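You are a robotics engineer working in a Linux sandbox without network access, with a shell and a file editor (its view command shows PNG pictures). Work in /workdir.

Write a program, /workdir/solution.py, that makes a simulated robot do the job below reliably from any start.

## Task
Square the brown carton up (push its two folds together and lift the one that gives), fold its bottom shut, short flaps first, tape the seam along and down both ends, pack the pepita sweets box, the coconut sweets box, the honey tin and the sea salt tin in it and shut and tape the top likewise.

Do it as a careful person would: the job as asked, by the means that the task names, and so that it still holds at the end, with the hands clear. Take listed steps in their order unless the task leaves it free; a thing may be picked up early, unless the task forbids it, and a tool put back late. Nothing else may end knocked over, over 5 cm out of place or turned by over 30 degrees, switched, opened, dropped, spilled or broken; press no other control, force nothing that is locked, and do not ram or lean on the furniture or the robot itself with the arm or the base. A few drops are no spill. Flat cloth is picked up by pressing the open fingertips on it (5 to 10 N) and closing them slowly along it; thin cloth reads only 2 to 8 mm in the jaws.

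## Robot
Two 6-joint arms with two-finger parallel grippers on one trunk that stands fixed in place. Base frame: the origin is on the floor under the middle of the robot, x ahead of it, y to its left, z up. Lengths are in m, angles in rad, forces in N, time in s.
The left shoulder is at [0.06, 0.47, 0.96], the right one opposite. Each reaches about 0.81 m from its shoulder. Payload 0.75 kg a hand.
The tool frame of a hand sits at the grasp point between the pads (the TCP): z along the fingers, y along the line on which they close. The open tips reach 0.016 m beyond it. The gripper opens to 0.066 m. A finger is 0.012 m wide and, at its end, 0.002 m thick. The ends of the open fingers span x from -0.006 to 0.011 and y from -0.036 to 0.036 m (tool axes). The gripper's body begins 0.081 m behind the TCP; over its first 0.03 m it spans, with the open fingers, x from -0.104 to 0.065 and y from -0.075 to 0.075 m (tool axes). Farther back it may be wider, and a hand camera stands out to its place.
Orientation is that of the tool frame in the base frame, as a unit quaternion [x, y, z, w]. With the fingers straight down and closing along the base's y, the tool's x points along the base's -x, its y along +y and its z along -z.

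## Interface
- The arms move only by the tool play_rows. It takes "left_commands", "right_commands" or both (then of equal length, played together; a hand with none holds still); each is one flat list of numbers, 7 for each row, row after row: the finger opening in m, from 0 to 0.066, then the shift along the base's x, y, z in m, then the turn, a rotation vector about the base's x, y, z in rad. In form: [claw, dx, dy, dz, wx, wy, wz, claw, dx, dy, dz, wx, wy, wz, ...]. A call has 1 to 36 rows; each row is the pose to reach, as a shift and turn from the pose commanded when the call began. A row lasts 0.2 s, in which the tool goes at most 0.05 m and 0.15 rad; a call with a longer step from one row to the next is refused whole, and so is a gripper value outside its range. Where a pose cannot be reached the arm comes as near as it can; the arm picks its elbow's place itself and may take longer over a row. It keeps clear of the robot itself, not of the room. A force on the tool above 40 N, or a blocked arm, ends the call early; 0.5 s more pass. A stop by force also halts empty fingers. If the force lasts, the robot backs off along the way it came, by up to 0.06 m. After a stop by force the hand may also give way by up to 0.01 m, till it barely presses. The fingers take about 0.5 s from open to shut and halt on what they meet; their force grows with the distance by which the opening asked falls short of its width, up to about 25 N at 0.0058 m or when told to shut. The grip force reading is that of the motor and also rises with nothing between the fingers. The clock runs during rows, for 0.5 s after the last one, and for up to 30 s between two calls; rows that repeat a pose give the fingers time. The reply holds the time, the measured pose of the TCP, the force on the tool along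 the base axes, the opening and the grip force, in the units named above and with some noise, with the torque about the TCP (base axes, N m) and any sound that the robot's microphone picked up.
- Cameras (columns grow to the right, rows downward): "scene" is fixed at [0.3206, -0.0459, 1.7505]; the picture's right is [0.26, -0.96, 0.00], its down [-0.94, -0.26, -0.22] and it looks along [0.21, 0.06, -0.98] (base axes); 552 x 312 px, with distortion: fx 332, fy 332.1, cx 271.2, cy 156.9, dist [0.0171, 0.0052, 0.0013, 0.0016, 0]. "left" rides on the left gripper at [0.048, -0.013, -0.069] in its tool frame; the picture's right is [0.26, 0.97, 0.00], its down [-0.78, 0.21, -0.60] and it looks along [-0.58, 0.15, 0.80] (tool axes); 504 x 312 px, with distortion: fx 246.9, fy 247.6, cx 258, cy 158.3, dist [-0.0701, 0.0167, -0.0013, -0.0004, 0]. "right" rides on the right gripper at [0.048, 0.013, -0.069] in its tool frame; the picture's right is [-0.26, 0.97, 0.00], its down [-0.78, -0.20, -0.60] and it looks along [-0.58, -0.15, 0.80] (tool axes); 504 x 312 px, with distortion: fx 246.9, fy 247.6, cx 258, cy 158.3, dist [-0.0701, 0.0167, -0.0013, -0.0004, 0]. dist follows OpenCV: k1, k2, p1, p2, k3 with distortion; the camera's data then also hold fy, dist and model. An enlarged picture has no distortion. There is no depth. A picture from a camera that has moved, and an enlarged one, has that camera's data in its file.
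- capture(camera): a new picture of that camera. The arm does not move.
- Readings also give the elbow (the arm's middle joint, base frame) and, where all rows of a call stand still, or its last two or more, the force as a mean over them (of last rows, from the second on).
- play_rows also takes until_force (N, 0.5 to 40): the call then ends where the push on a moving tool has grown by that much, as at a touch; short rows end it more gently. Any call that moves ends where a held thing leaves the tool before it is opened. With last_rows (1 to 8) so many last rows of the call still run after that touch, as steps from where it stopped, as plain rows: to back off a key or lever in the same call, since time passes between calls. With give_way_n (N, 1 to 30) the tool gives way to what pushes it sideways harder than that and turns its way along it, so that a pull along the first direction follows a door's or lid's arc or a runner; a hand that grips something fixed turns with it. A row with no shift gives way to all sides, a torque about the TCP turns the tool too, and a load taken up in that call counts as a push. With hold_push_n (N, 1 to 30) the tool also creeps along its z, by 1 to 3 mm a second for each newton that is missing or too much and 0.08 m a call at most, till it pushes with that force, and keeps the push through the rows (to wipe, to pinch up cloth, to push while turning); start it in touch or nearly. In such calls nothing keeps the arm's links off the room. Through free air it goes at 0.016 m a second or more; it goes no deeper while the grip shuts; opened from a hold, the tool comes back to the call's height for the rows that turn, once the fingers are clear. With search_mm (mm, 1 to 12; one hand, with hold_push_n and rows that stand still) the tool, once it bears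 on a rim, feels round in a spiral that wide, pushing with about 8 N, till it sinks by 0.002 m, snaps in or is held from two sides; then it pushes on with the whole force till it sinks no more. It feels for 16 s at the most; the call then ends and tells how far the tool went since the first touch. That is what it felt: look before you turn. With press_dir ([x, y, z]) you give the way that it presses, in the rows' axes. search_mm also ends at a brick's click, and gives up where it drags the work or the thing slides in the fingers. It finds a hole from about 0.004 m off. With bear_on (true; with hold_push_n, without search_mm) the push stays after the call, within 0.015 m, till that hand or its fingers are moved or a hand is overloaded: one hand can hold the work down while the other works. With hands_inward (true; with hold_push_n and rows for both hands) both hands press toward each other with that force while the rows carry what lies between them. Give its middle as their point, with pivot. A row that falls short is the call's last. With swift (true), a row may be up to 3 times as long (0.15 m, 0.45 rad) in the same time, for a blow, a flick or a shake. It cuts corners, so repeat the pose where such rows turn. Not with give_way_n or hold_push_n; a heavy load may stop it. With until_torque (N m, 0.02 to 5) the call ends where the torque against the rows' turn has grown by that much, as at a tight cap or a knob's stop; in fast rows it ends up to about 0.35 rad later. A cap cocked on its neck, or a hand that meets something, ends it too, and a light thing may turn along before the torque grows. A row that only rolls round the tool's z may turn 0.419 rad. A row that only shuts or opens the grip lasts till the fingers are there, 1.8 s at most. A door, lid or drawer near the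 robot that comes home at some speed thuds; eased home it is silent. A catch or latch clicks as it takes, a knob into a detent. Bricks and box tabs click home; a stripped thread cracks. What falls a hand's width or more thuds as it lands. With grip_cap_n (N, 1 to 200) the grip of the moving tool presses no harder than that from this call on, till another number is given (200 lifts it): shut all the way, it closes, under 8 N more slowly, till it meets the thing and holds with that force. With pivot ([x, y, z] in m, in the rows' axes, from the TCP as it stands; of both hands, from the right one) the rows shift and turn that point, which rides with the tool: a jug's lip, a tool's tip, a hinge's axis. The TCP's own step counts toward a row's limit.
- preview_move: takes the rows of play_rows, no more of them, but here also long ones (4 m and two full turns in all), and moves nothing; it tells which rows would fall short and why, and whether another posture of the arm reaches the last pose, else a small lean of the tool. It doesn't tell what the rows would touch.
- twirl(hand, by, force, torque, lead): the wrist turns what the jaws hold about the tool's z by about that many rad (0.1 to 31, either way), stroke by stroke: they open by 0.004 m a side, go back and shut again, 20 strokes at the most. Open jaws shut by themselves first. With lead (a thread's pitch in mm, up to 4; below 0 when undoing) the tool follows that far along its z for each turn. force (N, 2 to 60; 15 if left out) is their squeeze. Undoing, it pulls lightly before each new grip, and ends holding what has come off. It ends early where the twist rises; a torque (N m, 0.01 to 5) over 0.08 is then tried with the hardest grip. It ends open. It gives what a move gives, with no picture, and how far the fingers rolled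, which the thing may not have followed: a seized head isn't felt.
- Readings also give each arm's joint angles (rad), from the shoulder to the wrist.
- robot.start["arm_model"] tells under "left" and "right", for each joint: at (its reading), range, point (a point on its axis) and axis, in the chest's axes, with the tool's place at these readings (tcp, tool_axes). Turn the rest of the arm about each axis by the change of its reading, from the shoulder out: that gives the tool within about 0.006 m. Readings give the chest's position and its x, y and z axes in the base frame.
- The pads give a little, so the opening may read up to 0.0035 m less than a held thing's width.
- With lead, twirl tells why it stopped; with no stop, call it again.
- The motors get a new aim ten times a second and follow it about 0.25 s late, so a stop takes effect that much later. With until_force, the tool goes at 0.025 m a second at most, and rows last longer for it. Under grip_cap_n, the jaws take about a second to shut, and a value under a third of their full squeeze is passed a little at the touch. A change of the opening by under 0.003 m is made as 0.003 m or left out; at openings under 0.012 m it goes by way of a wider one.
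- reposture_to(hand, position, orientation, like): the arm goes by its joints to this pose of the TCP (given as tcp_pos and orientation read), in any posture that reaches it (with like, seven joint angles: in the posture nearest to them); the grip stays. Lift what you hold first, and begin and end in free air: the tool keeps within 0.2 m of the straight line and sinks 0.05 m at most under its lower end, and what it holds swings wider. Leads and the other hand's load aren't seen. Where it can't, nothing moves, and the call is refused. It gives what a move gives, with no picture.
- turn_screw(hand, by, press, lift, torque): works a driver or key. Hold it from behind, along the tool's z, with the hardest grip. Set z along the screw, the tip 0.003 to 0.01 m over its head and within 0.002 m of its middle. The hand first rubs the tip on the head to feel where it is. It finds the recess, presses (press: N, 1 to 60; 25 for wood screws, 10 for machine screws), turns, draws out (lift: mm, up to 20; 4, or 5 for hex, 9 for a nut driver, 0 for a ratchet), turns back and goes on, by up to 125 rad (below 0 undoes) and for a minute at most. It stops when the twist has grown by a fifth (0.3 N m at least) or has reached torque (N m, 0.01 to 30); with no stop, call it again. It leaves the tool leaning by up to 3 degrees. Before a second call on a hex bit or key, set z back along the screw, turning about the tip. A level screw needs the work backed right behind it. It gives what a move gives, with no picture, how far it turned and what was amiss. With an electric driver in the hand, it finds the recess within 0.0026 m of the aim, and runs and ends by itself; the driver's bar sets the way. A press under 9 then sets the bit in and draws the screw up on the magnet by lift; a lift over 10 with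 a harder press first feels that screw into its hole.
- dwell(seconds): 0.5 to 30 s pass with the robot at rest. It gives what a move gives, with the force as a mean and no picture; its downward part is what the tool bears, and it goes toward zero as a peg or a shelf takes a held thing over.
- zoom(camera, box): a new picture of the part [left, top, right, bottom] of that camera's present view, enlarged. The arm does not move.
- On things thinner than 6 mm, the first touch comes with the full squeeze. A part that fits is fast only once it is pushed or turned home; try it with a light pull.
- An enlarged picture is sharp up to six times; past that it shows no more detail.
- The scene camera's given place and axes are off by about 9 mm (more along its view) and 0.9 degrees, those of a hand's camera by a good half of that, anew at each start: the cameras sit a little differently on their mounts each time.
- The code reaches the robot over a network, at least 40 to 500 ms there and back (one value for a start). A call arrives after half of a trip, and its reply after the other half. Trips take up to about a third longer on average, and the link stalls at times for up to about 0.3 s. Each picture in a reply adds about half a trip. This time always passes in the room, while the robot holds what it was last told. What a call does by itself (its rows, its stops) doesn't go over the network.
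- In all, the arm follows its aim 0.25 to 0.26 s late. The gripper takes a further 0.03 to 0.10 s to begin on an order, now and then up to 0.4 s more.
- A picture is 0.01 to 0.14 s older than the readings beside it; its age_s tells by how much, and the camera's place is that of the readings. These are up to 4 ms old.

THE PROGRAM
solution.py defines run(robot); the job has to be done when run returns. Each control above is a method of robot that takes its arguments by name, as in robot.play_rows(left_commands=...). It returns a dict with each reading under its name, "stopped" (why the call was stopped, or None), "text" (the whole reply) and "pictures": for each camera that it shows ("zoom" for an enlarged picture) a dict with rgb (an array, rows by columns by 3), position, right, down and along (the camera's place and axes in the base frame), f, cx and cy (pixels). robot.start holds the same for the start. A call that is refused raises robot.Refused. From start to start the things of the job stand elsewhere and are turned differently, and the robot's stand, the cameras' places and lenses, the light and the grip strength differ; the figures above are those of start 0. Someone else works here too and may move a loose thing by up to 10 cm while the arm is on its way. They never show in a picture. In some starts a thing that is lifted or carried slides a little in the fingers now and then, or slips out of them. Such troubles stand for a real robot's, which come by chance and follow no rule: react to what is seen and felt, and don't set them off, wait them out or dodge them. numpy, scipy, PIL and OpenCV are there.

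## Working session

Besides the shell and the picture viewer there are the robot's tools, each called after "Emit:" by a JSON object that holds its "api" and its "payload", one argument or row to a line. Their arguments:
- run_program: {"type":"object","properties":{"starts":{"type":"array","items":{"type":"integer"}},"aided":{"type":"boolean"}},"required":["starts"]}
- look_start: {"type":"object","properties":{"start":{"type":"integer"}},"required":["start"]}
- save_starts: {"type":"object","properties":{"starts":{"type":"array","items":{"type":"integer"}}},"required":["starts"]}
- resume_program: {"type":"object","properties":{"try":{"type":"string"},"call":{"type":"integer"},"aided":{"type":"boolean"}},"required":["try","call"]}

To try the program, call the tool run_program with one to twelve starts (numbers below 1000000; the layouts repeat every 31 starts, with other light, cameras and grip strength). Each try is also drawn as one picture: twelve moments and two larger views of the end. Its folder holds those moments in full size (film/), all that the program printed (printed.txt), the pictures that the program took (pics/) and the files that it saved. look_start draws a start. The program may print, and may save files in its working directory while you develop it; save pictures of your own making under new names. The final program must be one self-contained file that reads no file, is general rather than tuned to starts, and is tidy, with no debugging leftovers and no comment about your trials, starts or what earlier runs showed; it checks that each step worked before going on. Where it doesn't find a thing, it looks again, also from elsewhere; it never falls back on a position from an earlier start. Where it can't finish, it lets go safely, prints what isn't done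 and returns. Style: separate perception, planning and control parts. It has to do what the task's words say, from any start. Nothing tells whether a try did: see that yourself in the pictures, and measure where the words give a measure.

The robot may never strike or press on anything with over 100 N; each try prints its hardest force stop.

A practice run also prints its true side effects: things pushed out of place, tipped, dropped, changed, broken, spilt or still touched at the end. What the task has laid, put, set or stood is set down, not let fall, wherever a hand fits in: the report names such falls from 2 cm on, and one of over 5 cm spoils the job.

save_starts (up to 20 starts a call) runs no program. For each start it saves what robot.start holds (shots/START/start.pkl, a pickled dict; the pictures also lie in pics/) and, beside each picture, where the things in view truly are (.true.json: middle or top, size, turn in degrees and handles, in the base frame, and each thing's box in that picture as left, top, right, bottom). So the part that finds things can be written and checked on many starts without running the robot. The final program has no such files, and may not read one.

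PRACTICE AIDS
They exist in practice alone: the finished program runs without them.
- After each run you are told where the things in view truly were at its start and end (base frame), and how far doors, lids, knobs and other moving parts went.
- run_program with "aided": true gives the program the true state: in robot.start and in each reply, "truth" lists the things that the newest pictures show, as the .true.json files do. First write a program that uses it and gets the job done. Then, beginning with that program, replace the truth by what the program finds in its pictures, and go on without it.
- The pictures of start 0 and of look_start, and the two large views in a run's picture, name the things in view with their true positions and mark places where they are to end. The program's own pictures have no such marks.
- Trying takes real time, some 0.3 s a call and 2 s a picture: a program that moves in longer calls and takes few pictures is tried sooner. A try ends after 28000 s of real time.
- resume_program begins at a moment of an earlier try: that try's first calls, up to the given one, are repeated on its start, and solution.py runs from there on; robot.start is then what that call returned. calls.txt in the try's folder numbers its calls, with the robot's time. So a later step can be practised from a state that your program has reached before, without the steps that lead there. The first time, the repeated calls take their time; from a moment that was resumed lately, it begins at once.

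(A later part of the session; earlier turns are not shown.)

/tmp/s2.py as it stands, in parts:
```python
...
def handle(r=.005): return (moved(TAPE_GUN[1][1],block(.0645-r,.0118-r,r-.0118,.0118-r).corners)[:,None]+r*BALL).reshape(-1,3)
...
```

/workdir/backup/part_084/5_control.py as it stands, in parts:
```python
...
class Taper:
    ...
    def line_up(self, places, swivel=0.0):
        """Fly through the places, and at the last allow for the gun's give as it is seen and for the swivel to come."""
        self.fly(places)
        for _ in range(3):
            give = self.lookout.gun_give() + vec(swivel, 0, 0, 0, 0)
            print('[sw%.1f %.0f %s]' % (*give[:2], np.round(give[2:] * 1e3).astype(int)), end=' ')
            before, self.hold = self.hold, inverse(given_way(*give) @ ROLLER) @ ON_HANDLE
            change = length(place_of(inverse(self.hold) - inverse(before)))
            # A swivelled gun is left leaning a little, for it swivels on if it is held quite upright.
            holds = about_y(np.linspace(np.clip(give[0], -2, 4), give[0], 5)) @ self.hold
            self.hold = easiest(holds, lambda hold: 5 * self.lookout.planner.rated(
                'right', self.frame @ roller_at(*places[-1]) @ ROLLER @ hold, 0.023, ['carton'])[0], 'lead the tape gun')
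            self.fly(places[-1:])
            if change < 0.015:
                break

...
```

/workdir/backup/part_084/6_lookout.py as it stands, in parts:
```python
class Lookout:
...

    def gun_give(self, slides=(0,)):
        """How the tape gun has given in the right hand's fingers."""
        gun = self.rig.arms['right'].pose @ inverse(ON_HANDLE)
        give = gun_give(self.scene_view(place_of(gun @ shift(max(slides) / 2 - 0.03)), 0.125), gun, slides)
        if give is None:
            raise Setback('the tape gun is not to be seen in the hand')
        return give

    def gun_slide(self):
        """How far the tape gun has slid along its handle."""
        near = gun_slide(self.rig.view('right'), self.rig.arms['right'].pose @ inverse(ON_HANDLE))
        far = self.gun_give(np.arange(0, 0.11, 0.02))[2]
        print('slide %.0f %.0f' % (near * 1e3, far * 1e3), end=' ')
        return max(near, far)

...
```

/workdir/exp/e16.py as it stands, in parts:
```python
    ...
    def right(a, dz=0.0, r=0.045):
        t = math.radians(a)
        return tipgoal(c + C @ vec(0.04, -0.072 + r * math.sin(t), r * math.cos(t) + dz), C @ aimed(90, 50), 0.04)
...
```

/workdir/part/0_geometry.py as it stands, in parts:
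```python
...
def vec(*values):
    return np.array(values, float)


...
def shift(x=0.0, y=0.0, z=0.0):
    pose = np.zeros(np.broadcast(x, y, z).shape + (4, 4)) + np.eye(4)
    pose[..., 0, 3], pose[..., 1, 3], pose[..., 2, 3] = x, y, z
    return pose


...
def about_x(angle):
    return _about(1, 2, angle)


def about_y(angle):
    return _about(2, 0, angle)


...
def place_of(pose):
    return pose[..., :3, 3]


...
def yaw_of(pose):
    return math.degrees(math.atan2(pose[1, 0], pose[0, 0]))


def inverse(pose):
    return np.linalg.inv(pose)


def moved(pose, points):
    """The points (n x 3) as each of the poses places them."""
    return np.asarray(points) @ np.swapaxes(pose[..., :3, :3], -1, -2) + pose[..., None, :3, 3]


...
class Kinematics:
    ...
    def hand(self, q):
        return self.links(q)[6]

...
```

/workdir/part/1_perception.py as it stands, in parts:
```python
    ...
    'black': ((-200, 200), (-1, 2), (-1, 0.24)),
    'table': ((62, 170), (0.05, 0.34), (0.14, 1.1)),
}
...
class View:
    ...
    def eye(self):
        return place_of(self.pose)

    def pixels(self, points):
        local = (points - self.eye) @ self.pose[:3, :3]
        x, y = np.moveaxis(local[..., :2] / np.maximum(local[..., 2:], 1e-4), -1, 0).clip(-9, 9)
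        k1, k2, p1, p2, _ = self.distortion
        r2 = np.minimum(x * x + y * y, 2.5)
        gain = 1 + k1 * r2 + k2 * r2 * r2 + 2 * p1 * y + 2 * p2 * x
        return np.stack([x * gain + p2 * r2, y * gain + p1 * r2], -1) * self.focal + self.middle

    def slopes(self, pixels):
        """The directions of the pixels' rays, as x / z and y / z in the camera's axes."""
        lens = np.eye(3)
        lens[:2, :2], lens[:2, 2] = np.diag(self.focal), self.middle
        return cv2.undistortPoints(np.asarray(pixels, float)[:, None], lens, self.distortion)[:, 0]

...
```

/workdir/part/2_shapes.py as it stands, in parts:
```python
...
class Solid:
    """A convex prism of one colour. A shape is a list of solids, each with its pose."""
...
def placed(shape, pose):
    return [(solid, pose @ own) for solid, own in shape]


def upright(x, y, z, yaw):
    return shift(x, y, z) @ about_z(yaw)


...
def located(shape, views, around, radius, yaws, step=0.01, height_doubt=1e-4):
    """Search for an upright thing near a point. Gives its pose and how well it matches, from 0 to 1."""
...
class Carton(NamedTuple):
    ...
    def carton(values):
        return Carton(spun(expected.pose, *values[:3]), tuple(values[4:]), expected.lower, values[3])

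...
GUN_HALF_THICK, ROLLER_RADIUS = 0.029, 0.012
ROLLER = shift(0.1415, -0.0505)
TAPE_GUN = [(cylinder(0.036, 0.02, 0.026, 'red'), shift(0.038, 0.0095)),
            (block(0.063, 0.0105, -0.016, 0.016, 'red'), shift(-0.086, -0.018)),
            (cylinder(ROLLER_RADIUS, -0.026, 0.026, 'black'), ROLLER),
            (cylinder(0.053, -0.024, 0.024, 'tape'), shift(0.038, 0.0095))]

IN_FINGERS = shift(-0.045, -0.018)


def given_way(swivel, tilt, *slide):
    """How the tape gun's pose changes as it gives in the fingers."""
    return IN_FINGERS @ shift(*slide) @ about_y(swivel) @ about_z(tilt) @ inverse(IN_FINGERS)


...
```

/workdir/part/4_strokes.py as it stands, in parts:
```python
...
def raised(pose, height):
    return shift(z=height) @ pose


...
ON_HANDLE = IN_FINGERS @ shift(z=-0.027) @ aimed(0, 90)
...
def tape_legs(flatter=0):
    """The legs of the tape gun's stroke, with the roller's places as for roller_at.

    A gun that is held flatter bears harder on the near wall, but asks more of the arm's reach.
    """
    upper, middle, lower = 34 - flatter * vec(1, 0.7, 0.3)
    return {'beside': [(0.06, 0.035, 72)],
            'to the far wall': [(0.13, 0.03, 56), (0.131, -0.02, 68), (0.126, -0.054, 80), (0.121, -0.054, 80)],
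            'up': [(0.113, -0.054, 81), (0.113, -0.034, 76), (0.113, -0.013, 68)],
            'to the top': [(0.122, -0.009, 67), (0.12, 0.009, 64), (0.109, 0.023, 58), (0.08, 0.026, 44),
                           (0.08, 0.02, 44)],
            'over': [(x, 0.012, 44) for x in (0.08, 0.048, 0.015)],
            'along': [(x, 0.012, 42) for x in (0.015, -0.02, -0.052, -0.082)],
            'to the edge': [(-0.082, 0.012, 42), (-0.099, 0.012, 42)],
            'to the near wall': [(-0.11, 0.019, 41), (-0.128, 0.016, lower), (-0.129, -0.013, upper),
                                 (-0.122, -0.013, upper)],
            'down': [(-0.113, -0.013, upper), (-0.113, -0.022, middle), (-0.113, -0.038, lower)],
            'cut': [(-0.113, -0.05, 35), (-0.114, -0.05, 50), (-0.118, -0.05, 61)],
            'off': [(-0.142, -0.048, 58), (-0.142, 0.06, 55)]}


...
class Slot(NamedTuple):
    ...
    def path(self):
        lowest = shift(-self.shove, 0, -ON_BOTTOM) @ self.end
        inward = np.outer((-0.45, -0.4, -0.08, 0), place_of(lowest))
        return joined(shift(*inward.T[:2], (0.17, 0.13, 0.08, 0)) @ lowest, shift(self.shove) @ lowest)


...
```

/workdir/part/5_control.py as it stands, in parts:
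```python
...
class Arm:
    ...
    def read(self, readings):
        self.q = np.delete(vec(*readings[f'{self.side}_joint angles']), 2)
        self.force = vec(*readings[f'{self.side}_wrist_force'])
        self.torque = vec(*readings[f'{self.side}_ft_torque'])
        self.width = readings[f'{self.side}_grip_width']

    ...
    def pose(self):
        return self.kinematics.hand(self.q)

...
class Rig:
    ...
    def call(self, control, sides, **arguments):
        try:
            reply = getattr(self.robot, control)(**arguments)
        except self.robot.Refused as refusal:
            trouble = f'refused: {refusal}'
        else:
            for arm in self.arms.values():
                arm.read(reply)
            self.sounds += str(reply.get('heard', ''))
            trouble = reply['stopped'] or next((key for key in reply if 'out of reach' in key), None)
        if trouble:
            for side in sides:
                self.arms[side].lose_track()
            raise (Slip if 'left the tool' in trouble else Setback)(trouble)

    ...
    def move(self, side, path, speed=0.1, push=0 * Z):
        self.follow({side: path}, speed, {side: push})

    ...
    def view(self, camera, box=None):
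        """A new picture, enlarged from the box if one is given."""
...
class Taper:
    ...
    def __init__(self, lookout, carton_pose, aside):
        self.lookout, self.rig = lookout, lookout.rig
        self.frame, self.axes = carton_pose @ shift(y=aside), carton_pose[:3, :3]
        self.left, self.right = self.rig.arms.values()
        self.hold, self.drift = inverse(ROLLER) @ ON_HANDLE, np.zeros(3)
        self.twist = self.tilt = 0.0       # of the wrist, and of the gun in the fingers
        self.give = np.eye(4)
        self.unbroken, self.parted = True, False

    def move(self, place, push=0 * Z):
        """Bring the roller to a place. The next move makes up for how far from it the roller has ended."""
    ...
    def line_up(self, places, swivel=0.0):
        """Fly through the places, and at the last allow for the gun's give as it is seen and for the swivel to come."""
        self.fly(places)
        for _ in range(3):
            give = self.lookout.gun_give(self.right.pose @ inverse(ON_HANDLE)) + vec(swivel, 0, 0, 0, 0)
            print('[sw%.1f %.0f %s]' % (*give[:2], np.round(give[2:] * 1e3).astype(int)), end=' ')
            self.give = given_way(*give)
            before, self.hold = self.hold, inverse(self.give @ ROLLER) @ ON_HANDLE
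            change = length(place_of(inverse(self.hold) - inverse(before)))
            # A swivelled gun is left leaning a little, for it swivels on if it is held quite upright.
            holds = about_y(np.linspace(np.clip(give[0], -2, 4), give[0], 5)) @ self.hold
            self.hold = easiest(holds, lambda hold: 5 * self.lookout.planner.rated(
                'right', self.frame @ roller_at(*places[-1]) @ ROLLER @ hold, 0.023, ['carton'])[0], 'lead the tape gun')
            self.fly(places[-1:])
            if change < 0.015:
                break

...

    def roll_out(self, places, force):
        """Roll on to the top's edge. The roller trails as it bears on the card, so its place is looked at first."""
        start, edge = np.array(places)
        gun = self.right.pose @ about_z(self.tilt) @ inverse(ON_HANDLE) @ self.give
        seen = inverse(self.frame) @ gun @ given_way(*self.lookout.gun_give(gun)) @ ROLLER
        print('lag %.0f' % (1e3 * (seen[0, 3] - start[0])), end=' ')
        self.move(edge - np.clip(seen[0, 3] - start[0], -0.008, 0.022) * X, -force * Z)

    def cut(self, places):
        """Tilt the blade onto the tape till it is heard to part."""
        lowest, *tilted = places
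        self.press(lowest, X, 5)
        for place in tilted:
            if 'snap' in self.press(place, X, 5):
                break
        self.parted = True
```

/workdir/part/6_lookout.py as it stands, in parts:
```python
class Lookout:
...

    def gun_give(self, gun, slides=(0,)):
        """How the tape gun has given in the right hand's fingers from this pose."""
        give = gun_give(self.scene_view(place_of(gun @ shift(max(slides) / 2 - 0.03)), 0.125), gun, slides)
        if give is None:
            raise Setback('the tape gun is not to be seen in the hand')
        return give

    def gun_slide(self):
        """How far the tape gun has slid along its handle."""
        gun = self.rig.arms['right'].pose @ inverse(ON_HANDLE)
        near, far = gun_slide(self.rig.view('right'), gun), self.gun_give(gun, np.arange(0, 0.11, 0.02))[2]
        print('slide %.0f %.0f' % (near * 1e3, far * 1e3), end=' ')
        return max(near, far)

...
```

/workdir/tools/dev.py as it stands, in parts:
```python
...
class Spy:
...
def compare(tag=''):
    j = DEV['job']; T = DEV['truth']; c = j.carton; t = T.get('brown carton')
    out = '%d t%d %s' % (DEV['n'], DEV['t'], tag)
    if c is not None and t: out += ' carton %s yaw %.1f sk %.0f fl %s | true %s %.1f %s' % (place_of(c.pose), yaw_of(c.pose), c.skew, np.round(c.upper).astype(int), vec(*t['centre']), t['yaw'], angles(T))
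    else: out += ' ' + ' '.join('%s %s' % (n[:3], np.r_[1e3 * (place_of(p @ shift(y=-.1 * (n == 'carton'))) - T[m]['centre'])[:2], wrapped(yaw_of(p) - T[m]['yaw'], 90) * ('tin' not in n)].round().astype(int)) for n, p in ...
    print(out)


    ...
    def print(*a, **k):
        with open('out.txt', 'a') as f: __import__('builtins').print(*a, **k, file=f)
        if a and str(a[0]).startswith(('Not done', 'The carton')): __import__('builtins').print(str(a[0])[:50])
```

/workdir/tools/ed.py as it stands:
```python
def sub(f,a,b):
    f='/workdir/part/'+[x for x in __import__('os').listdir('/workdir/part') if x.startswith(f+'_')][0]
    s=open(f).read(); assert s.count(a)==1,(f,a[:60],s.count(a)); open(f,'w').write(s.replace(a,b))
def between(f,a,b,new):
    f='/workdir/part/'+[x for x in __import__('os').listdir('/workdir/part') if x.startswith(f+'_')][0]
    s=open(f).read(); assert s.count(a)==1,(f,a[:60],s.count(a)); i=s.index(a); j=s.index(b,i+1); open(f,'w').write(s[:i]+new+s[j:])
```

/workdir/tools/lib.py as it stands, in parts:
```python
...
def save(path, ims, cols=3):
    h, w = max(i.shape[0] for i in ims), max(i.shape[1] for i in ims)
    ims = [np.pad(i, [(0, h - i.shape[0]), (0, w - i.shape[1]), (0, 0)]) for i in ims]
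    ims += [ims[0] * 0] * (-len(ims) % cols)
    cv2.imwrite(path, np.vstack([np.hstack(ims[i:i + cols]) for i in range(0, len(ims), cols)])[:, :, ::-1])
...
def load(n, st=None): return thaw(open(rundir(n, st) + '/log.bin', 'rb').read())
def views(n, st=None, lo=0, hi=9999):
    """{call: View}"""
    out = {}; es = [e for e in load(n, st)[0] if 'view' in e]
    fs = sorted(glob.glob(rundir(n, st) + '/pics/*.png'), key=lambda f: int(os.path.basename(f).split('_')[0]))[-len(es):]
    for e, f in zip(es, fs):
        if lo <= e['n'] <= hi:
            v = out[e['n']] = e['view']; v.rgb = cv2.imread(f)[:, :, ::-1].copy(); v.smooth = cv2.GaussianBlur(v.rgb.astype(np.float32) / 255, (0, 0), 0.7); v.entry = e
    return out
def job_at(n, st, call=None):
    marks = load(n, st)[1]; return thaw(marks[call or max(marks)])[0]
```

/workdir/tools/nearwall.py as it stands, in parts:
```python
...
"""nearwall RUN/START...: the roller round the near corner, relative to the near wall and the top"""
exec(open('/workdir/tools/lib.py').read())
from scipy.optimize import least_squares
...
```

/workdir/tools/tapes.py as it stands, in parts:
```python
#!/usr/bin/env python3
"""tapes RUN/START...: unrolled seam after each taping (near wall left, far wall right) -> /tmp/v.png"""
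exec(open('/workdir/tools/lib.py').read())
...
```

```bash
cd /workdir; cat > /tmp/e.py <<'E'
exec(open('/workdir/tools/ed.py').read())
between('4',"            'along': [","            'off':","""            'along': [(x, 0.012, 42) for x in (0.015, -0.02, -0.052, -0.084)],
            'to the edge': [(-0.095, 0.012, 42)],
            'to the near wall': [(-0.11, 0.013, 41), (-0.128, 0.01, lower), (-0.129, -0.019, upper),
                                 (-0.122, -0.019, upper)],
            'down': [(-0.113, -0.019, upper), (-0.113, -0.026, middle), (-0.113, -0.047, lower)],
            'cut': [(-0.113, -0.056, 35), (-0.114, -0.056, 50), (-0.118, -0.056, 61)],
""")
sub('4',"(-0.142, -0.048, 58)","(-0.142, -0.054, 58)")
sub('5',"        self.give = np.eye(4)\n","")
sub('5',"""            self.give = given_way(*give)
            before, self.hold = self.hold, inverse(self.give @ ROLLER) @ ON_HANDLE
""","""            before, self.hold = self.hold, inverse(given_way(*give) @ ROLLER) @ ON_HANDLE
""")
sub('5',"self.lookout.gun_give(self.right.pose @ inverse(ON_HANDLE)) + vec","self.lookout.gun_give() + vec")
between('5',"    def roll_out(","    def cut(",'''    def roll_out(self, places, force):
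        """Roll on to the top's edge. The more twist the gun has needed, the more it trails and the lower it hangs."""
        self.move(places[0] - 0.0015 * self.twist * X, -force * Z)
        self.frame = raised(self.frame, 0.0012 * self.twist)

''')
between('6',"    def gun_give(self","        give = gun_give(",'''    def gun_give(self, slides=(0,)):
        """How the tape gun has given in the right hand's fingers."""
        gun = self.rig.arms['right'].pose @ inverse(ON_HANDLE)
''')
sub('6',"""        gun = self.rig.arms['right'].pose @ inverse(ON_HANDLE)
        near, far = gun_slide(self.rig.view('right'), gun), self.gun_give(gun, np.arange(0, 0.11, 0.02))[2]
""","""        near = gun_slide(self.rig.view('right'), self.rig.arms['right'].pose @ inverse(ON_HANDLE))
        far = self.gun_give(np.arange(0, 0.11, 0.02))[2]
""")
E
python3 /tmp/e.py; tools/mk; cat tools/dryall
```

```text
#!/bin/bash
cd /workdir; tools/mk; (tools/dry 0 1 2 3 4 5 6 7 8 9 > /tmp/d1 2>&1 &  tools/dry 10 11 12 13 14 15 16 17 18 19 > /tmp/d2 2>&1; wait); cat /tmp/d1 /tmp/d2 | grep -v '^$' | grep -E '^--|Error' | sed 's/The carton is packed and taped shut./ OK/' | cut -c1-170
```

```bash
cd /workdir; cat > /tmp/g1.py <<'E'
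exec(open('/workdir/tools/lib.py').read())
ims=[]
for r,s,ns in ((84,17,(357,358,361,362)),(84,9,(460,461,464,465)),(83,15,None)):
    log,marks=load(r,s); V=views(r,s)
    if ns is None:
        n0=[e['n'] for e in log if e.get('stopped') and 'left the tool' in e['stopped'] and 'gun' in e['where']]; print(n0)
        ns=[n for n in V if n>n0[0]][-60:][::15]
    for n in ns:
        im=V[n].rgb.copy(); cv2.putText(im,'%d/%d %d'%(r,s,n),(5,15),0,.5,(255,255,0),1); ims.append(im)
    g=[(e['n'],t) for e in log for t in e.get('truth',[]) if t['name']=='red tape gun'][-1]; print(r,s,g)
    j=job_at(r,s); print('carton',place_of(j.carton.pose),yaw_of(j.carton.pose),'front',j.lookout.table_front,'leaflet',place_of(inverse(j.planner.boxes['leaflet'][0][0])),j.planner.boxes['leaflet'][0][1],'table',place_of(inverse(j.planner.boxes['table'][0][0])),j.planner.boxes['table'][0][1])
save('/tmp/v.png',ims,4)
E
python3 /tmp/g1.py
```

```text
84 17 (345, {'name': 'red tape gun', 'centre': [0.559, -0.102, 1.054], 'size': [0.307, 0.125, 0.058], 'yaw': -2.0, 'tilt': 90, 'foot_top_z': [0.888, 1.219], 'handles': [[0.504, -0.1, 1.132]]})
carton [ 0.4249 -0.065   0.8486] -6.849024151213143 front 0.3200000000000002 leaflet [ 0.9317 -0.1112  0.8322] [0.1025 0.207  0.165 ] table [ 0.86   -0.22    0.3641] [0.54   0.6    0.3641]
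84 9 (1113, {'name': 'red tape gun', 'centre': [0.585, -0.527, 0.757], 'size': [0.307, 0.125, 0.058], 'yaw': 60.0, 'tilt': 176, 'foot_top_z': [0.717, 0.798], 'handles': [[0.523, -0.6, 0.751]]})
carton [ 0.5153 -0.0928  0.7844] -18.340005346605135 front 0.43000000000000027 leaflet [ 1.0205 -0.1092  0.8253] [0.1025 0.2335 0.165 ] table [ 0.915  -0.225   0.3652] [0.485  0.605  0.3652]
[366]
83 15 (365, {'name': 'red tape gun', 'centre': [0.25, -0.101, 1.101], 'size': [0.307, 0.125, 0.058], 'yaw': -3.0, 'tilt': 92, 'foot_top_z': [0.937, 1.265], 'handles': [[0.186, -0.096, 1.171]]})
carton [ 0.4326 -0.1178  0.8491] -2.360598768262986 front 0.22500000000000006 leaflet [ 0.7887 -0.1777  0.822 ] [0.1025 0.235  0.165 ] table [ 0.8125 -0.28    0.3643] [0.5875 0.6    0.3643]
```

View /tmp/v.png

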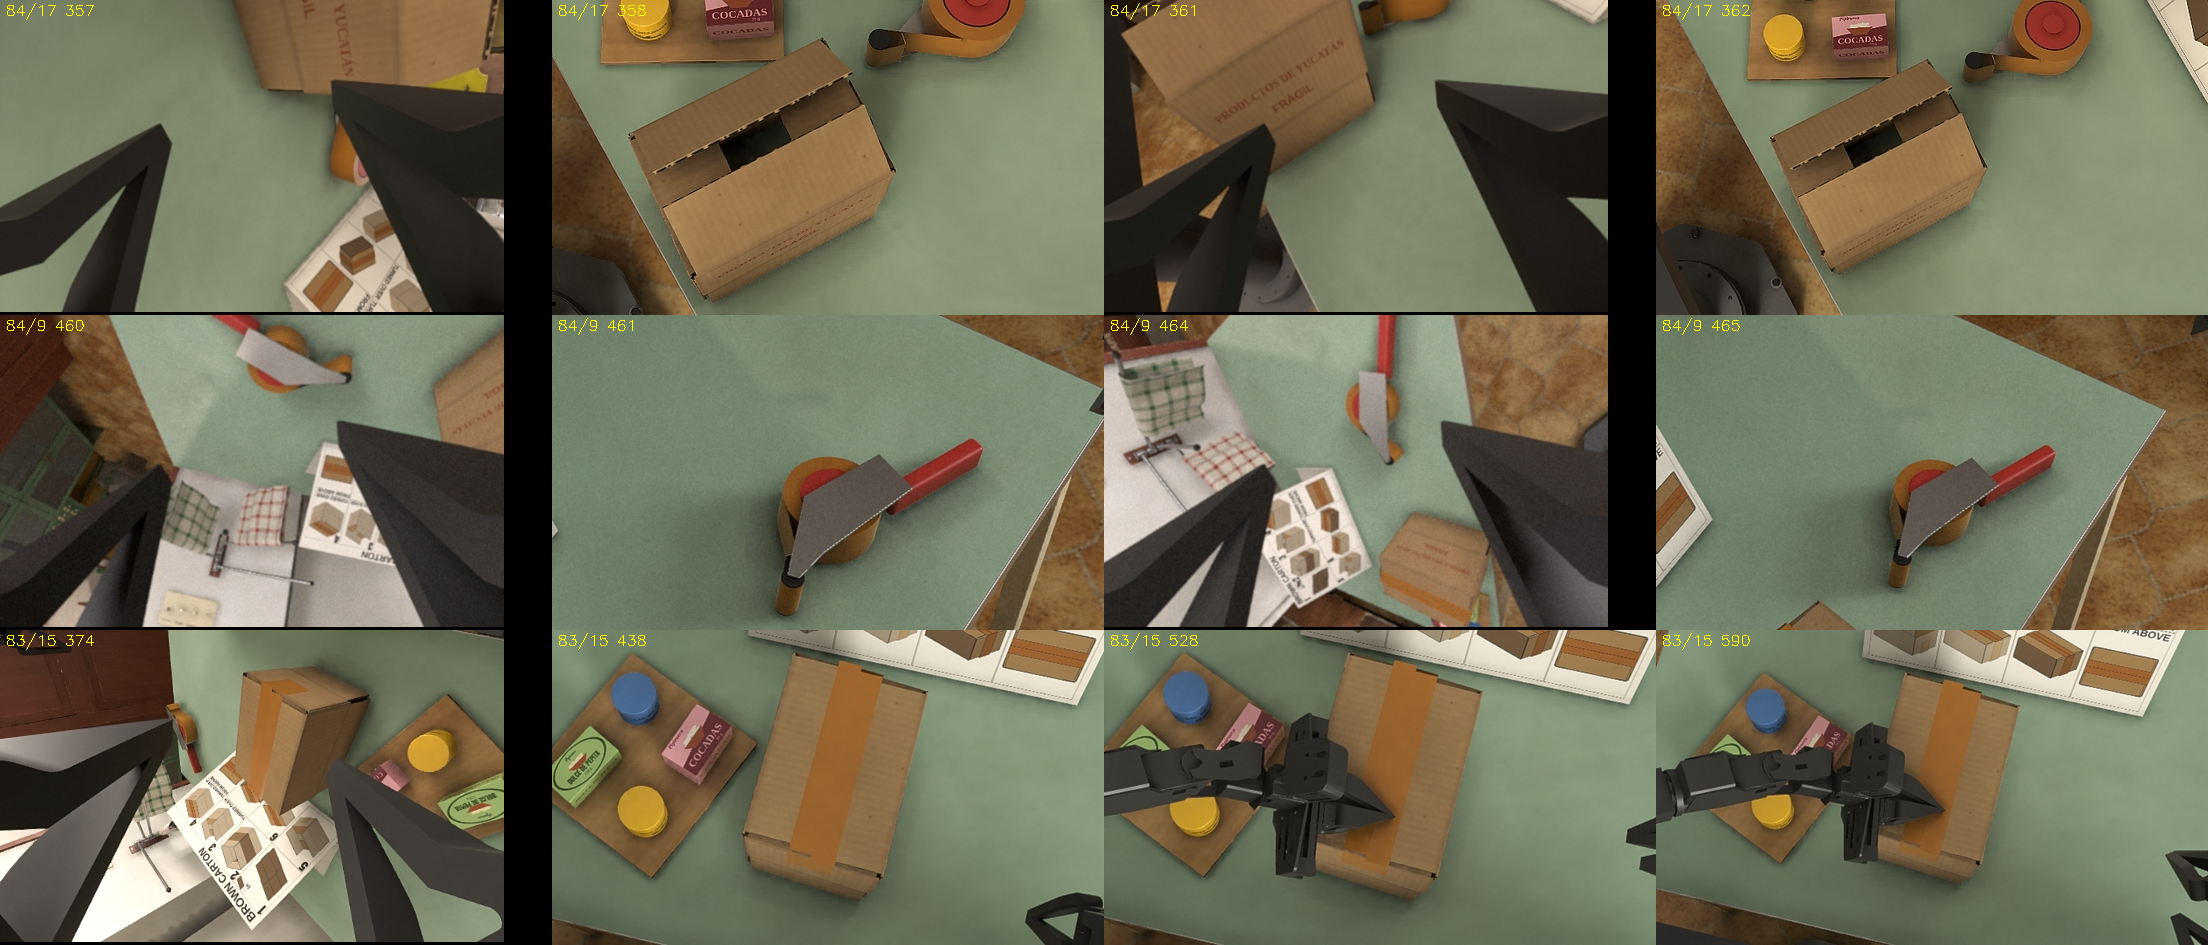

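```bash
cd /workdir; cat > /tmp/sl.py <<'E'
exec(open('/workdir/tools/lib.py').read())
for d in sorted(glob.glob('/workdir/runs/0[78][0-9]_*')):
    if not os.path.exists(d+'/log.bin'): continue
    r,s=int(d.split('/')[-1][:3]),int(d.split('start')[1])
    try: log,marks=load(r,s)
    except Exception as e: print(r,s,'?'); continue
    h=sum('hoisted' in e.get('tags',[]) for e in log); ev=[(e['n'],[w.split(':')[0] for w in e['where'].split('>')][2:6]) for e in log if e.get('stopped') and 'left the tool' in e['stopped'] and '>grip' not in e['where']]
    print(r,s,'calls',log[0]['n'],log[-1]['n'],'hoists',h,*['%d:%s'%(n,'>'.join(w)) for n,w in ev])
E
python3 /tmp/sl.py
```

```text
70 9 calls 308 442 hoists 1
71 9 calls 442 553 hoists 0
72 9 calls 520 1162 hoists 1 581:move 665:move
73 9 calls 1075 1083 hoists 0
74 9 calls 332 422 hoists 0
75 12 calls 0 969 hoists 2
75 18 calls 0 1361 hoists 3
75 3 calls 0 601 hoists 1
75 7 calls 0 979 hoists 2
76 3 calls 362 376 hoists 0
77 3 calls 362 406 hoists 0
78 1 calls 0 873 hoists 4
78 14 calls 0 854 hoists 3
78 18 calls 0 877 hoists 5
78 3 calls 0 1136 hoists 3
79 1 calls 0 446 hoists 1
79 14 calls 0 995 hoists 2
79 18 calls 0 910 hoists 2
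79 9 calls 0 1128 hoists 2
80 1 calls 319 323 hoists 0
81 1 calls 319 500 hoists 1
82 10 calls 0 1073 hoists 1
82 4 calls 0 981 hoists 2
82 6 calls 0 949 hoists 2
82 8 calls 0 1002 hoists 2
83 10 calls 0 1019 hoists 2
83 11 calls 0 1001 hoists 2
83 13 calls 0 1006 hoists 2
83 15 calls 0 610 hoists 1 366:tape_seam>put_gun_down>bear_gun>move
84 10 calls 0 1061 hoists 5
84 16 calls 0 1312 hoists 5
84 17 calls 0 564 hoists 1 347:tape_seam>use_gun>lay_tape>line_up
84 9 calls 0 1271 hoists 1 452:tape_seam>use_gun>put_gun_down>bear_gun 667:hand_over>move 696:hand_over>move 727:hand_over>move
85 10 calls 286 408 hoists 1
86 16 calls 279 396 hoists 1
```

```bash
cd /workdir; cat > /tmp/sl2.py <<'E'
exec(open('/workdir/tools/lib.py').read())
for r,s,lo,hi in ((83,15,360,368),(84,17,341,349),(84,9,445,454),(79,1,316,326)):
    log,marks=load(r,s); print('--',r,s)
    for e in log:
        if not lo<=e['n']<=hi or 'view' in e: continue
        g=[t for t in e.get('truth',[]) if t['name']=='red tape gun']; goal,hand=e['arms']['right'][:2]; G0=hand@inverse(ON_HANDLE)
        rel='' if not g else 'c %s h %s'%tuple((moved(inverse(G0),[p])[0]*1e3).round().astype(int) for p in (g[0]['centre'],g[0]['handles'][0]))
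        print(e['n'],'t%.1f'%e['t'],'w%.1f f%.0f'%(e['right_grip_width']*1e3,e['right_grip_force']),'hand',place_of(hand).round(2),'roller z %.3f'%place_of(G0@ROLLER)[2],rel,np.round(e['right_wrist_force']),e.get('heard',''),(e.get('stopped') or '')[:70],e['where'].split('>')[-3:])
E
python3 /tmp/sl2.py | cut -c1-260
```

```text
-- 83 15
360 t579.2 w21.4 f33 hand [ 0.19 -0.07  0.98] roller z 0.858 c [ 0 -6  5] h [-94 -15  -1] [-4.  2. -2.]   ['cut', 'press', 'move']
361 t580.9 w21.4 f32 hand [ 0.23 -0.07  1.01] roller z 0.851 c [ 0 -6  5] h [-95 -15   0] [-4.  2. -6.] snap  ['cut', 'press', 'move']
362 t581.9 w21.4 f33 hand [ 0.23 -0.07  1.01] roller z 0.852 c [-1 -7  5] h [-94 -15   0] [-6. -2. -7.]   ['cut', 'press', 'move']
363 t583.5 w20.2 f33 hand [ 0.22 -0.06  1.03] roller z 0.855 c [ 0 -4  3] h [-94 -18   2] [ 0.  0. -6.]   ['cut', 'fly', 'move']
364 t586.6 w20.2 f34 hand [ 0.22 -0.07  1.13] roller z 0.956 c [ 0 -4  4] h [-94 -19   2] [-0. -0. -5.]   ['cut', 'fly', 'move']
365 t588.1 w20.2 f33 hand [ 0.22 -0.07  1.13] roller z 0.957 c [ 0 -4  4] h [-94 -19   2] [-0.  0. -6.]   ['seal:2335', 'tape_seam:2239', 'move']
366 t594.9 w0.0 f24 hand [ 0.41 -0.48  1.06] roller z 0.875  [-2.  1.  1.] thud stopped in row 31 (right hand): the held thing left the tool; the comm ['put_gun_down:2247', 'bear_gun:2278', 'move']
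367 t595.9 w0.0 f23 hand [ 0.41 -0.48  1.06] roller z 0.875  [ 0. -0. -1.]   ['attempt:1958', 'withdraw:1967', 'move']
368 t600.3 w0.0 f24 hand [ 0.41 -0.48  1.06] roller z 0.875  [0. 0. 1.]   ['withdraw:1969', 'go', 'travel']
-- 84 17
341 t545.2 w20.6 f33 hand [ 0.55 -0.07  1.04] roller z 0.853 c [-1  8  6] h [-94 -12   7] [ 8.  2. -5.]   ['roll', 'press', 'move']
342 t546.5 w20.6 f33 hand [ 0.54 -0.07  1.06] roller z 0.869 c [-2 10  7] h [-94 -12   6] [ 9.  1. -5.] rip  ['roll', 'press', 'move']
343 t547.5 w20.6 f33 hand [ 0.54 -0.07  1.06] roller z 0.870 c [-1  9  6] h [-93 -12   6] [ 6.  0. -6.]   ['roll', 'press', 'move']
344 t549.0 w20.6 f33 hand [ 0.52 -0.07  1.08] roller z 0.891 c [1 9 7] h [-92 -13   6] [10.  1. -5.] rip  ['roll', 'press', 'move']
345 t550.3 w20.3 f34 hand [ 0.52 -0.07  1.09] roller z 0.904 c [2 6 6] h [-92 -12   6] [-3. -1. -4.]   ['line_up', 'fly', 'move']
346 t551.4 w10.7 f0 hand [ 0.51 -0.06  1.1 ] roller z 0.925  [ 3.  0. -1.] snap, thud  ['line_up', 'fly', 'move']
347 t552.5 w0.0 f18 hand [ 0.5  -0.07  1.1 ] roller z 0.925  [-1. -1.  0.]  stopped in row 1 (right hand): the held thing left the tool; the comma ['line_up', 'fly', 'move']
348 t555.9 w0.0 f18 hand [ 0.5  -0.07  1.1 ] roller z 0.925  [-0.  0.  0.]   ['tape_seam:2243', 'withdraw:1989', 'move']
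349 t557.5 w0.0 f18 hand [ 0.5  -0.07  1.1 ] roller z 0.925  [-1.  0.  0.]   ['withdraw:1991', 'go', 'travel']
-- 84 9
445 t622.8 w25.7 f23 hand [ 0.32 -0.04  1.02] roller z 0.882 c [ 11 -17  -1] h [-83  -7   8] [-5.  1. -4.] snap  ['cut', 'press', 'move']
446 t623.6 w26.0 f23 hand [ 0.32 -0.04  1.02] roller z 0.886 c [ 12 -18  -1] h [-83  -9   7] [-4.  2. -3.]   ['cut', 'press', 'move']
447 t625.5 w23.9 f23 hand [ 0.32 -0.04  1.03] roller z 0.854 c [ 13 -14  -1] h [-82 -13   7] [ 2.  3. -5.]   ['lay_tape:2301', 'fly', 'move']
448 t628.4 w23.6 f22 hand [ 0.31 -0.04  1.14] roller z 0.966 c [ 14 -12  -1] h [-82 -12   7] [ 1. -0. -5.]   ['lay_tape:2301', 'fly', 'move']
449 t629.6 w23.6 f23 hand [ 0.31 -0.04  1.14] roller z 0.967 c [ 14 -12  -1] h [-80 -13   7] [ 1.  0. -5.]   ['tape_seam:2239', 'use_gun:2276', 'move']
450 t637.4 w22.9 f23 hand [ 0.52 -0.55  1.03] roller z 0.840 c [ 13 -13   0] h [-81 -17  10] [-2.  2. -3.]   ['put_gun_down:2281', 'bear_gun:2315', 'move']
451 t640.1 w16.7 f23 hand [ 0.56 -0.66  0.97] roller z 0.786 c [ 69  -9 -52] h [ -5 -24   6] [-3.  3.  1.]   ['put_gun_down:2281', 'bear_gun:2315', 'move']
452 t643.9 w0.0 f17 hand [ 0.57 -0.54  0.87] roller z 0.758 c [  16  -55 -112] h [  64 -100  -44] [-1.  1.  1.]  stopped in row 13 (right hand): the held thing left the tool; the comm ['put_gun_down:2282', 'bear_gun:2315', 'move']
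453 t644.8 w0.0 f18 hand [ 0.57 -0.54  0.87] roller z 0.758 c [  16  -55 -112] h [ 65 -99 -44] [-0.  1.  0.]   ['tape_seam:2243', 'withdraw:1989', 'move']
454 t648.5 w0.0 f17 hand [ 0.57 -0.54  0.87] roller z 0.758 c [  16  -55 -112] h [ 65 -99 -43] [ 0.  0. -1.]   ['withdraw:1991', 'go', 'travel']
-- 79 1
316 t499.9 w19.7 f33 hand [ 0.41 -0.59  0.73] roller z 0.759 c [ 5  6 -1] h [-89 -13  -1] [ 2.  0. -3.]   ['seal:2271', 'tape_seam:2177', 'move']
317 t505.6 w19.7 f33 hand [ 0.53 -0.68  0.93] roller z 0.750 c [ 8  4 -8] h [-85 -12  -4] [-3.  2.  1.]   ['tape_seam:2178', 'bear_gun:2224', 'move']
318 t513.5 w16.7 f34 hand [ 0.49 -0.24  1.12] roller z 0.932 c [87  3 15] h [ -7 -14  15] [-2. -1. -4.]   ['tape_seam:2179', 'bear_gun:2224', 'move']
319 t514.7 w16.7 f33 hand [ 0.48 -0.21  1.13] roller z 0.941 c [87  3 16] h [ -7 -13  16] [-3. -1. -4.]   ['tape_seam:2179', 'bear_gun:2224', 'move']
320 t518.6 w16.4 f33 hand [ 0.5  -0.06  1.13] roller z 0.940 c [74 -1 60] h [-16 -15  29] [-3. -4. -3.]   ['line_up', 'fly', 'move']
322 t520.4 w16.2 f33 hand [ 0.52 -0.06  1.13] roller z 0.946 c [73 -1 63] h [-15 -15  31] [-0. -8. -1.]   ['line_up', 'fly', 'move']
324 t521.9 w16.2 f33 hand [ 0.51 -0.06  1.14] roller z 0.950 c [72  2 62] h [-16 -14  31] [ 6. -6. -2.]   ['line_up', 'fly', 'move']
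326 t523.2 w16.2 f33 hand [ 0.51 -0.06  1.14] roller z 0.953 c [71  2 62] h [-16 -14  30] [ 5. -5. -4.]   ['line_up', 'fly', 'move']
```

```bash
cd /workdir; cat > /tmp/g2.py <<'E'
exec(open('/workdir/tools/lib.py').read())
V=views(84,9,455,470); v=V[461]; j=job_at(84,9)
g=[t for e in load(84,9)[0] if e['n']<=470 for t in e.get('truth',[]) if t['name']=='red tape gun'][-1]; print(g)
px=np.array([(803,491),(880,455),(912,488),(800,576),(788,574),(978,440),(982,455)])-(552,315)
d=np.c_[v.slopes(px),np.ones(len(px))]@v.pose[:3,:3].T
G=upright(*g['centre'],g['yaw'])@about_x(180)
for z in (.786,):
    P=v.eye+d*((z-v.eye[2])/d[:,2])[:,None]; print((moved(inverse(G),P)*1e3).round())
print(moved(inverse(G),g['handles'])*1e3)
im=cv2.resize(v.rgb,None,fx=3,fy=3,interpolation=cv2.INTER_CUBIC)
for sol,p in placed(TAPE_GUN,G):
    for q in v.pixels(moved(p,sol.corners)): cv2.circle(im,tuple(int(round(x*3+1)) for x in q),2,(0,255,255),-1)
save('/tmp/v.png',[im[300:,500:1400]],1)
E
python3 /tmp/g2.py; sed -n 1,110p part/0_geometry.py
```

```text
{'name': 'red tape gun', 'centre': [0.587, -0.525, 0.757], 'size': [0.307, 0.125, 0.058], 'yaw': 69.0, 'tilt': 176, 'foot_top_z': [0.717, 0.798], 'handles': [[0.538, -0.607, 0.751]]}
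[[  66.   36.  -29.]
 [ -32.   26.  -29.]
 [ -31.  -29.  -29.]
 [ 137.  -50.  -29.]
 [ 146.  -40.  -29.]
 [-132.  -21.  -29.]
 [-121.  -39.  -29.]]
[[-94.1136 -16.3593   6.    ]]
"""Square up a flat carton, tape its bottom shut, pack four things in it and tape its top shut.

The file has five parts: geometry and the robot's model, perception, planning, control and the job.
Lengths are in m, forces in N, joint angles in rad and all other angles in degrees. A pose is a
4 x 4 matrix in the base frame, a path is an array of poses, and a hand's pose is that of the point
between its fingertips.
"""
import contextlib
import itertools
import math
from typing import NamedTuple

import cv2
import numpy as np
from scipy import sparse
from scipy.optimize import least_squares, minimize
from scipy.sparse.csgraph import dijkstra
from scipy.spatial.transform import Rotation

# ======================================================================================================
# Geometry and the robot's model
# ======================================================================================================

X, Y, Z = np.eye(3)


def vec(*values):
    return np.array(values, float)


def length(v):
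    return np.linalg.norm(v, axis=-1)


def unit(v):
    return v / (length(v)[..., None] + 1e-12)


def wrapped(angle, period=360):
    return (angle + period / 2) % period - period / 2


def shift(x=0.0, y=0.0, z=0.0):
    pose = np.zeros(np.broadcast(x, y, z).shape + (4, 4)) + np.eye(4)
    pose[..., 0, 3], pose[..., 1, 3], pose[..., 2, 3] = x, y, z
    return pose


def at(point):
    return shift(*np.moveaxis(np.asarray(point, float), -1, 0))


def _about(i, j, angle):
    pose = np.zeros(np.shape(angle) + (4, 4)) + np.eye(4)
    cos, sin = np.cos(np.radians(angle)), np.sin(np.radians(angle))
    pose[..., i, i], pose[..., j, j], pose[..., j, i], pose[..., i, j] = cos, cos, sin, -sin
    return pose


def about_x(angle):
    return _about(1, 2, angle)


def about_y(angle):
    return _about(2, 0, angle)


def about_z(angle):
    return _about(0, 1, angle)


def turned(rotation_vector):
    pose = np.zeros(np.shape(rotation_vector)[:-1] + (4, 4)) + np.eye(4)
    pose[..., :3, :3] = Rotation.from_rotvec(rotation_vector).as_matrix()
    return pose


def place_of(pose):
    return pose[..., :3, 3]


def turn_of(pose):
    return Rotation.from_matrix(pose[..., :3, :3]).as_rotvec()


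def yaw_of(pose):
    return math.degrees(math.atan2(pose[1, 0], pose[0, 0]))


def inverse(pose):
    return np.linalg.inv(pose)


def moved(pose, points):
    """The points (n x 3) as each of the poses places them."""
    return np.asarray(points) @ np.swapaxes(pose[..., :3, :3], -1, -2) + pose[..., None, :3, 3]


def aimed(azimuth, pitch, roll=0.0):
    """A hand that points to the azimuth and down by the pitch; unrolled, its camera is underneath."""
    return about_z(azimuth) @ about_y(90 + np.asarray(pitch)) @ about_z(roll)


def filled_in(paths, step, turn):
    """Paths of equal length with poses put in, so that no step is over `step` m or `turn` degrees."""
    paths = [np.asarray(path) for path in paths]
    shifts = [np.diff(place_of(path), axis=0) for path in paths]
    turns = [turn_of(path[1:] @ inverse(path[:-1])) for path in paths]
    counts = np.maximum(length(np.array(shifts)) / step, np.degrees(length(np.array(turns))) / turn)
    counts = np.maximum(np.ceil(counts.max(axis=0) - 1e-6), 1).astype(int)
```

View /tmp/v.png

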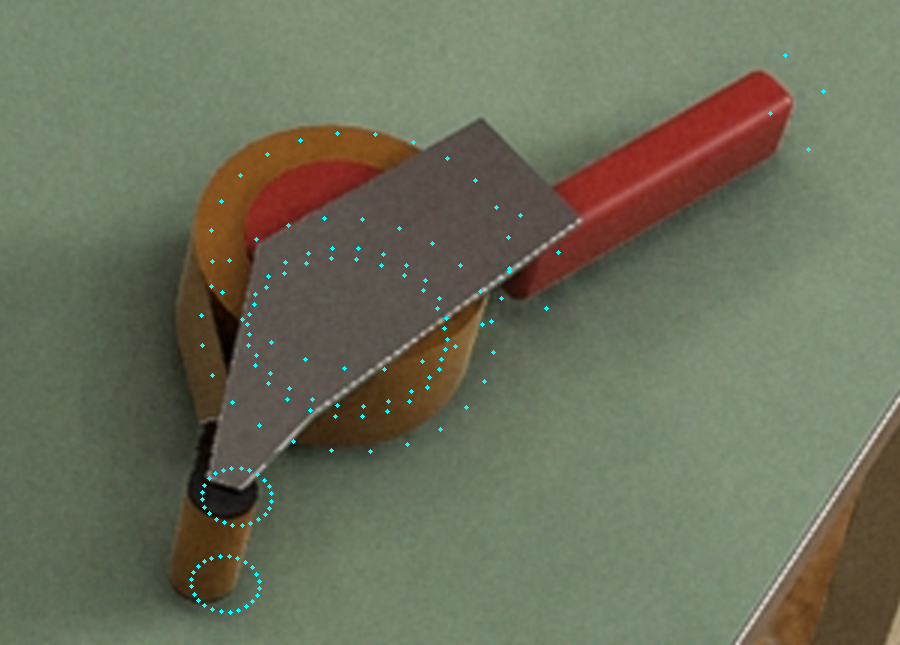

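```bash
cd /workdir; sed -n 75,92p part/1_perception.py; cat > /tmp/e.py <<'E'
exec(open('/workdir/tools/ed.py').read())
sub('1',"    'table': (","    'steel': ((-150, 60), (-1, 0.22), (0.2, 1.1)),\n    'table': (")
sub('2',"""IN_FINGERS = shift(-0.045, -0.018)
""",'''PLATE = Solid([(-0.028, 0.027), (-0.028, -0.025), (0.07, -0.034), (0.147, 0.041), (0.141, 0.05)], 0.026, 0.029, 'steel')
GUN_CORNERS = np.vstack([moved(pose, solid.corners) for solid, pose in [*TAPE_GUN, (PLATE, about_x(180))]])


def grounded(gun):
    """The tape gun's poses raised or lowered till it touches the table, from a frame as high as the flat gun's."""
    return shift(z=-GUN_HALF_THICK - moved(gun, GUN_CORNERS)[..., 2].min(-1)) @ gun


# A fallen tape gun may rest on its plate, its belly, its hub or its back: each by its roll about the handle.
GUN_RESTS = {roll: grounded(about_y(pitch) @ about_x(roll)) for roll, pitch in ((0, 0), (90, -6.7), (180, 0), (270, -21.6))}


def resting_gun(roll):
    """The tape gun's shape as it is seen from above in one of its rests."""
    overturned = [(PLATE, about_x(180))] + [(solid, own @ about_x(180)) for solid, own in TAPE_GUN[1:]]
    return placed({0: TAPE_GUN, 180: overturned}.get(roll, overturned[:2] + TAPE_GUN), GUN_RESTS[roll])


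IN_FINGERS = shift(-0.045, -0.018)
''')
E
python3 /tmp/e.py; cat > /tmp/g3.py <<'E'
exec(open('/workdir/tools/lib.py').read())
for k,r in GUN_RESTS.items(): print(k,place_of(r),place_of(r@IN_FINGERS))
for r,s,groups,around in ((84,9,((460,461),(464,465),(468,469),(460,464,469)),(.57,-.54)),(84,17,((357,358),(361,362),(407,408)),(.55,-.07))):
    V=views(r,s); j=job_at(r,s)
    for g in groups:
        vs=[V[n] for n in g]; out=[]; t=time.time()
        for roll in GUN_RESTS:
            p,m=located(resting_gun(roll),vs,vec(*around,j.lookout.table_z+GUN_HALF_THICK),.3,range(0,360,15),.015)
            out.append('%d: %.2f (%.3f %.3f %.0f)'%(roll,m,*place_of(p)[:2],yaw_of(p)))
        print(r,s,g,*out,'%.0fs'%(time.time()-t),flush=True)
E
python3 /tmp/g3.py
```

```text
        """How well each pixel has the colour, from 0 to 1. Glare and sheen make colours paler."""
        if name not in self._colours:
            hue, saturation, brightness = cv2.split(cv2.cvtColor(self.smooth, cv2.COLOR_RGB2HSV))
            hues, saturations, brightnesses = COLOURS[name]
            glare = within(brightness, 0.985, 2, 0.02)
            sheen = within(brightness, 0.68, 2, 0.15) * (name == 'red')
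            leeway = np.ptp(hues) / 2 + (0 if name == 'table' else 20) * glare
            self._colours[name] = (within(wrapped(hue - np.mean(hues)), -leeway, leeway, 5)
                                   * within(saturation * (1 + 0.6 * np.maximum(glare, sheen)), saturations[0], 9, 0.07)
                                   * within(saturation, -9, saturations[1], 0.07)
                                   * within(brightness, *brightnesses, 0.06)).astype(np.float32)
        return self._colours[name]


def sampled(image, pixels):
    return cv2.remap(image, pixels.astype(np.float32), None, cv2.INTER_LINEAR, borderMode=cv2.BORDER_REPLICATE)


0 [0. 0. 0.] [-0.045 -0.018  0.   ]
90 [0.     0.     0.0167] [-0.0426 -0.     -0.0064]
180 [ 0.     0.    -0.003] [-0.045  0.018 -0.003]
270 [0.     0.     0.0189] [-0.0485  0.      0.019 ]
84 9 (460, 461) 0: 0.13 (0.418 -0.633 -167) 90: 0.19 (0.594 -0.515 62) 180: 0.36 (0.592 -0.523 69) 270: 0.19 (0.540 -0.517 88) 27s
84 9 (464, 465) 0: 0.19 (0.524 -0.694 -111) 90: 0.23 (0.593 -0.516 63) 180: 0.39 (0.591 -0.524 69) 270: 0.21 (0.560 -0.520 79) 28s
84 9 (468, 469) 0: 0.29 (0.268 -0.236 -27) 90: 0.26 (0.590 -0.524 65) 180: 0.40 (0.592 -0.524 69) 270: 0.25 (0.542 -0.510 87) 28s
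84 9 (460, 464, 469) 0: 0.16 (0.314 -0.843 -45) 90: 0.23 (0.593 -0.515 62) 180: 0.38 (0.591 -0.523 69) 270: 0.19 (0.288 -0.818 -45) 40s
84 17 (357, 358) 0: 0.20 (0.283 -0.216 114) 90: 0.24 (0.593 0.141 -63) 180: 0.29 (0.773 0.035 178) 270: 0.25 (0.795 -0.028 164) 26s
84 17 (361, 362) 0: 0.48 (0.482 -0.041 31) 90: 0.29 (0.803 0.096 72) 180: 0.35 (0.481 -0.025 -14) 270: 0.25 (0.790 0.098 75) 27s
84 17 (407, 408) 0: 0.58 (0.779 0.002 -155) 90: 0.17 (0.252 -0.233 88) 180: 0.33 (0.482 -0.025 -14) 270: 0.16 (0.246 -0.222 80) 28s
```

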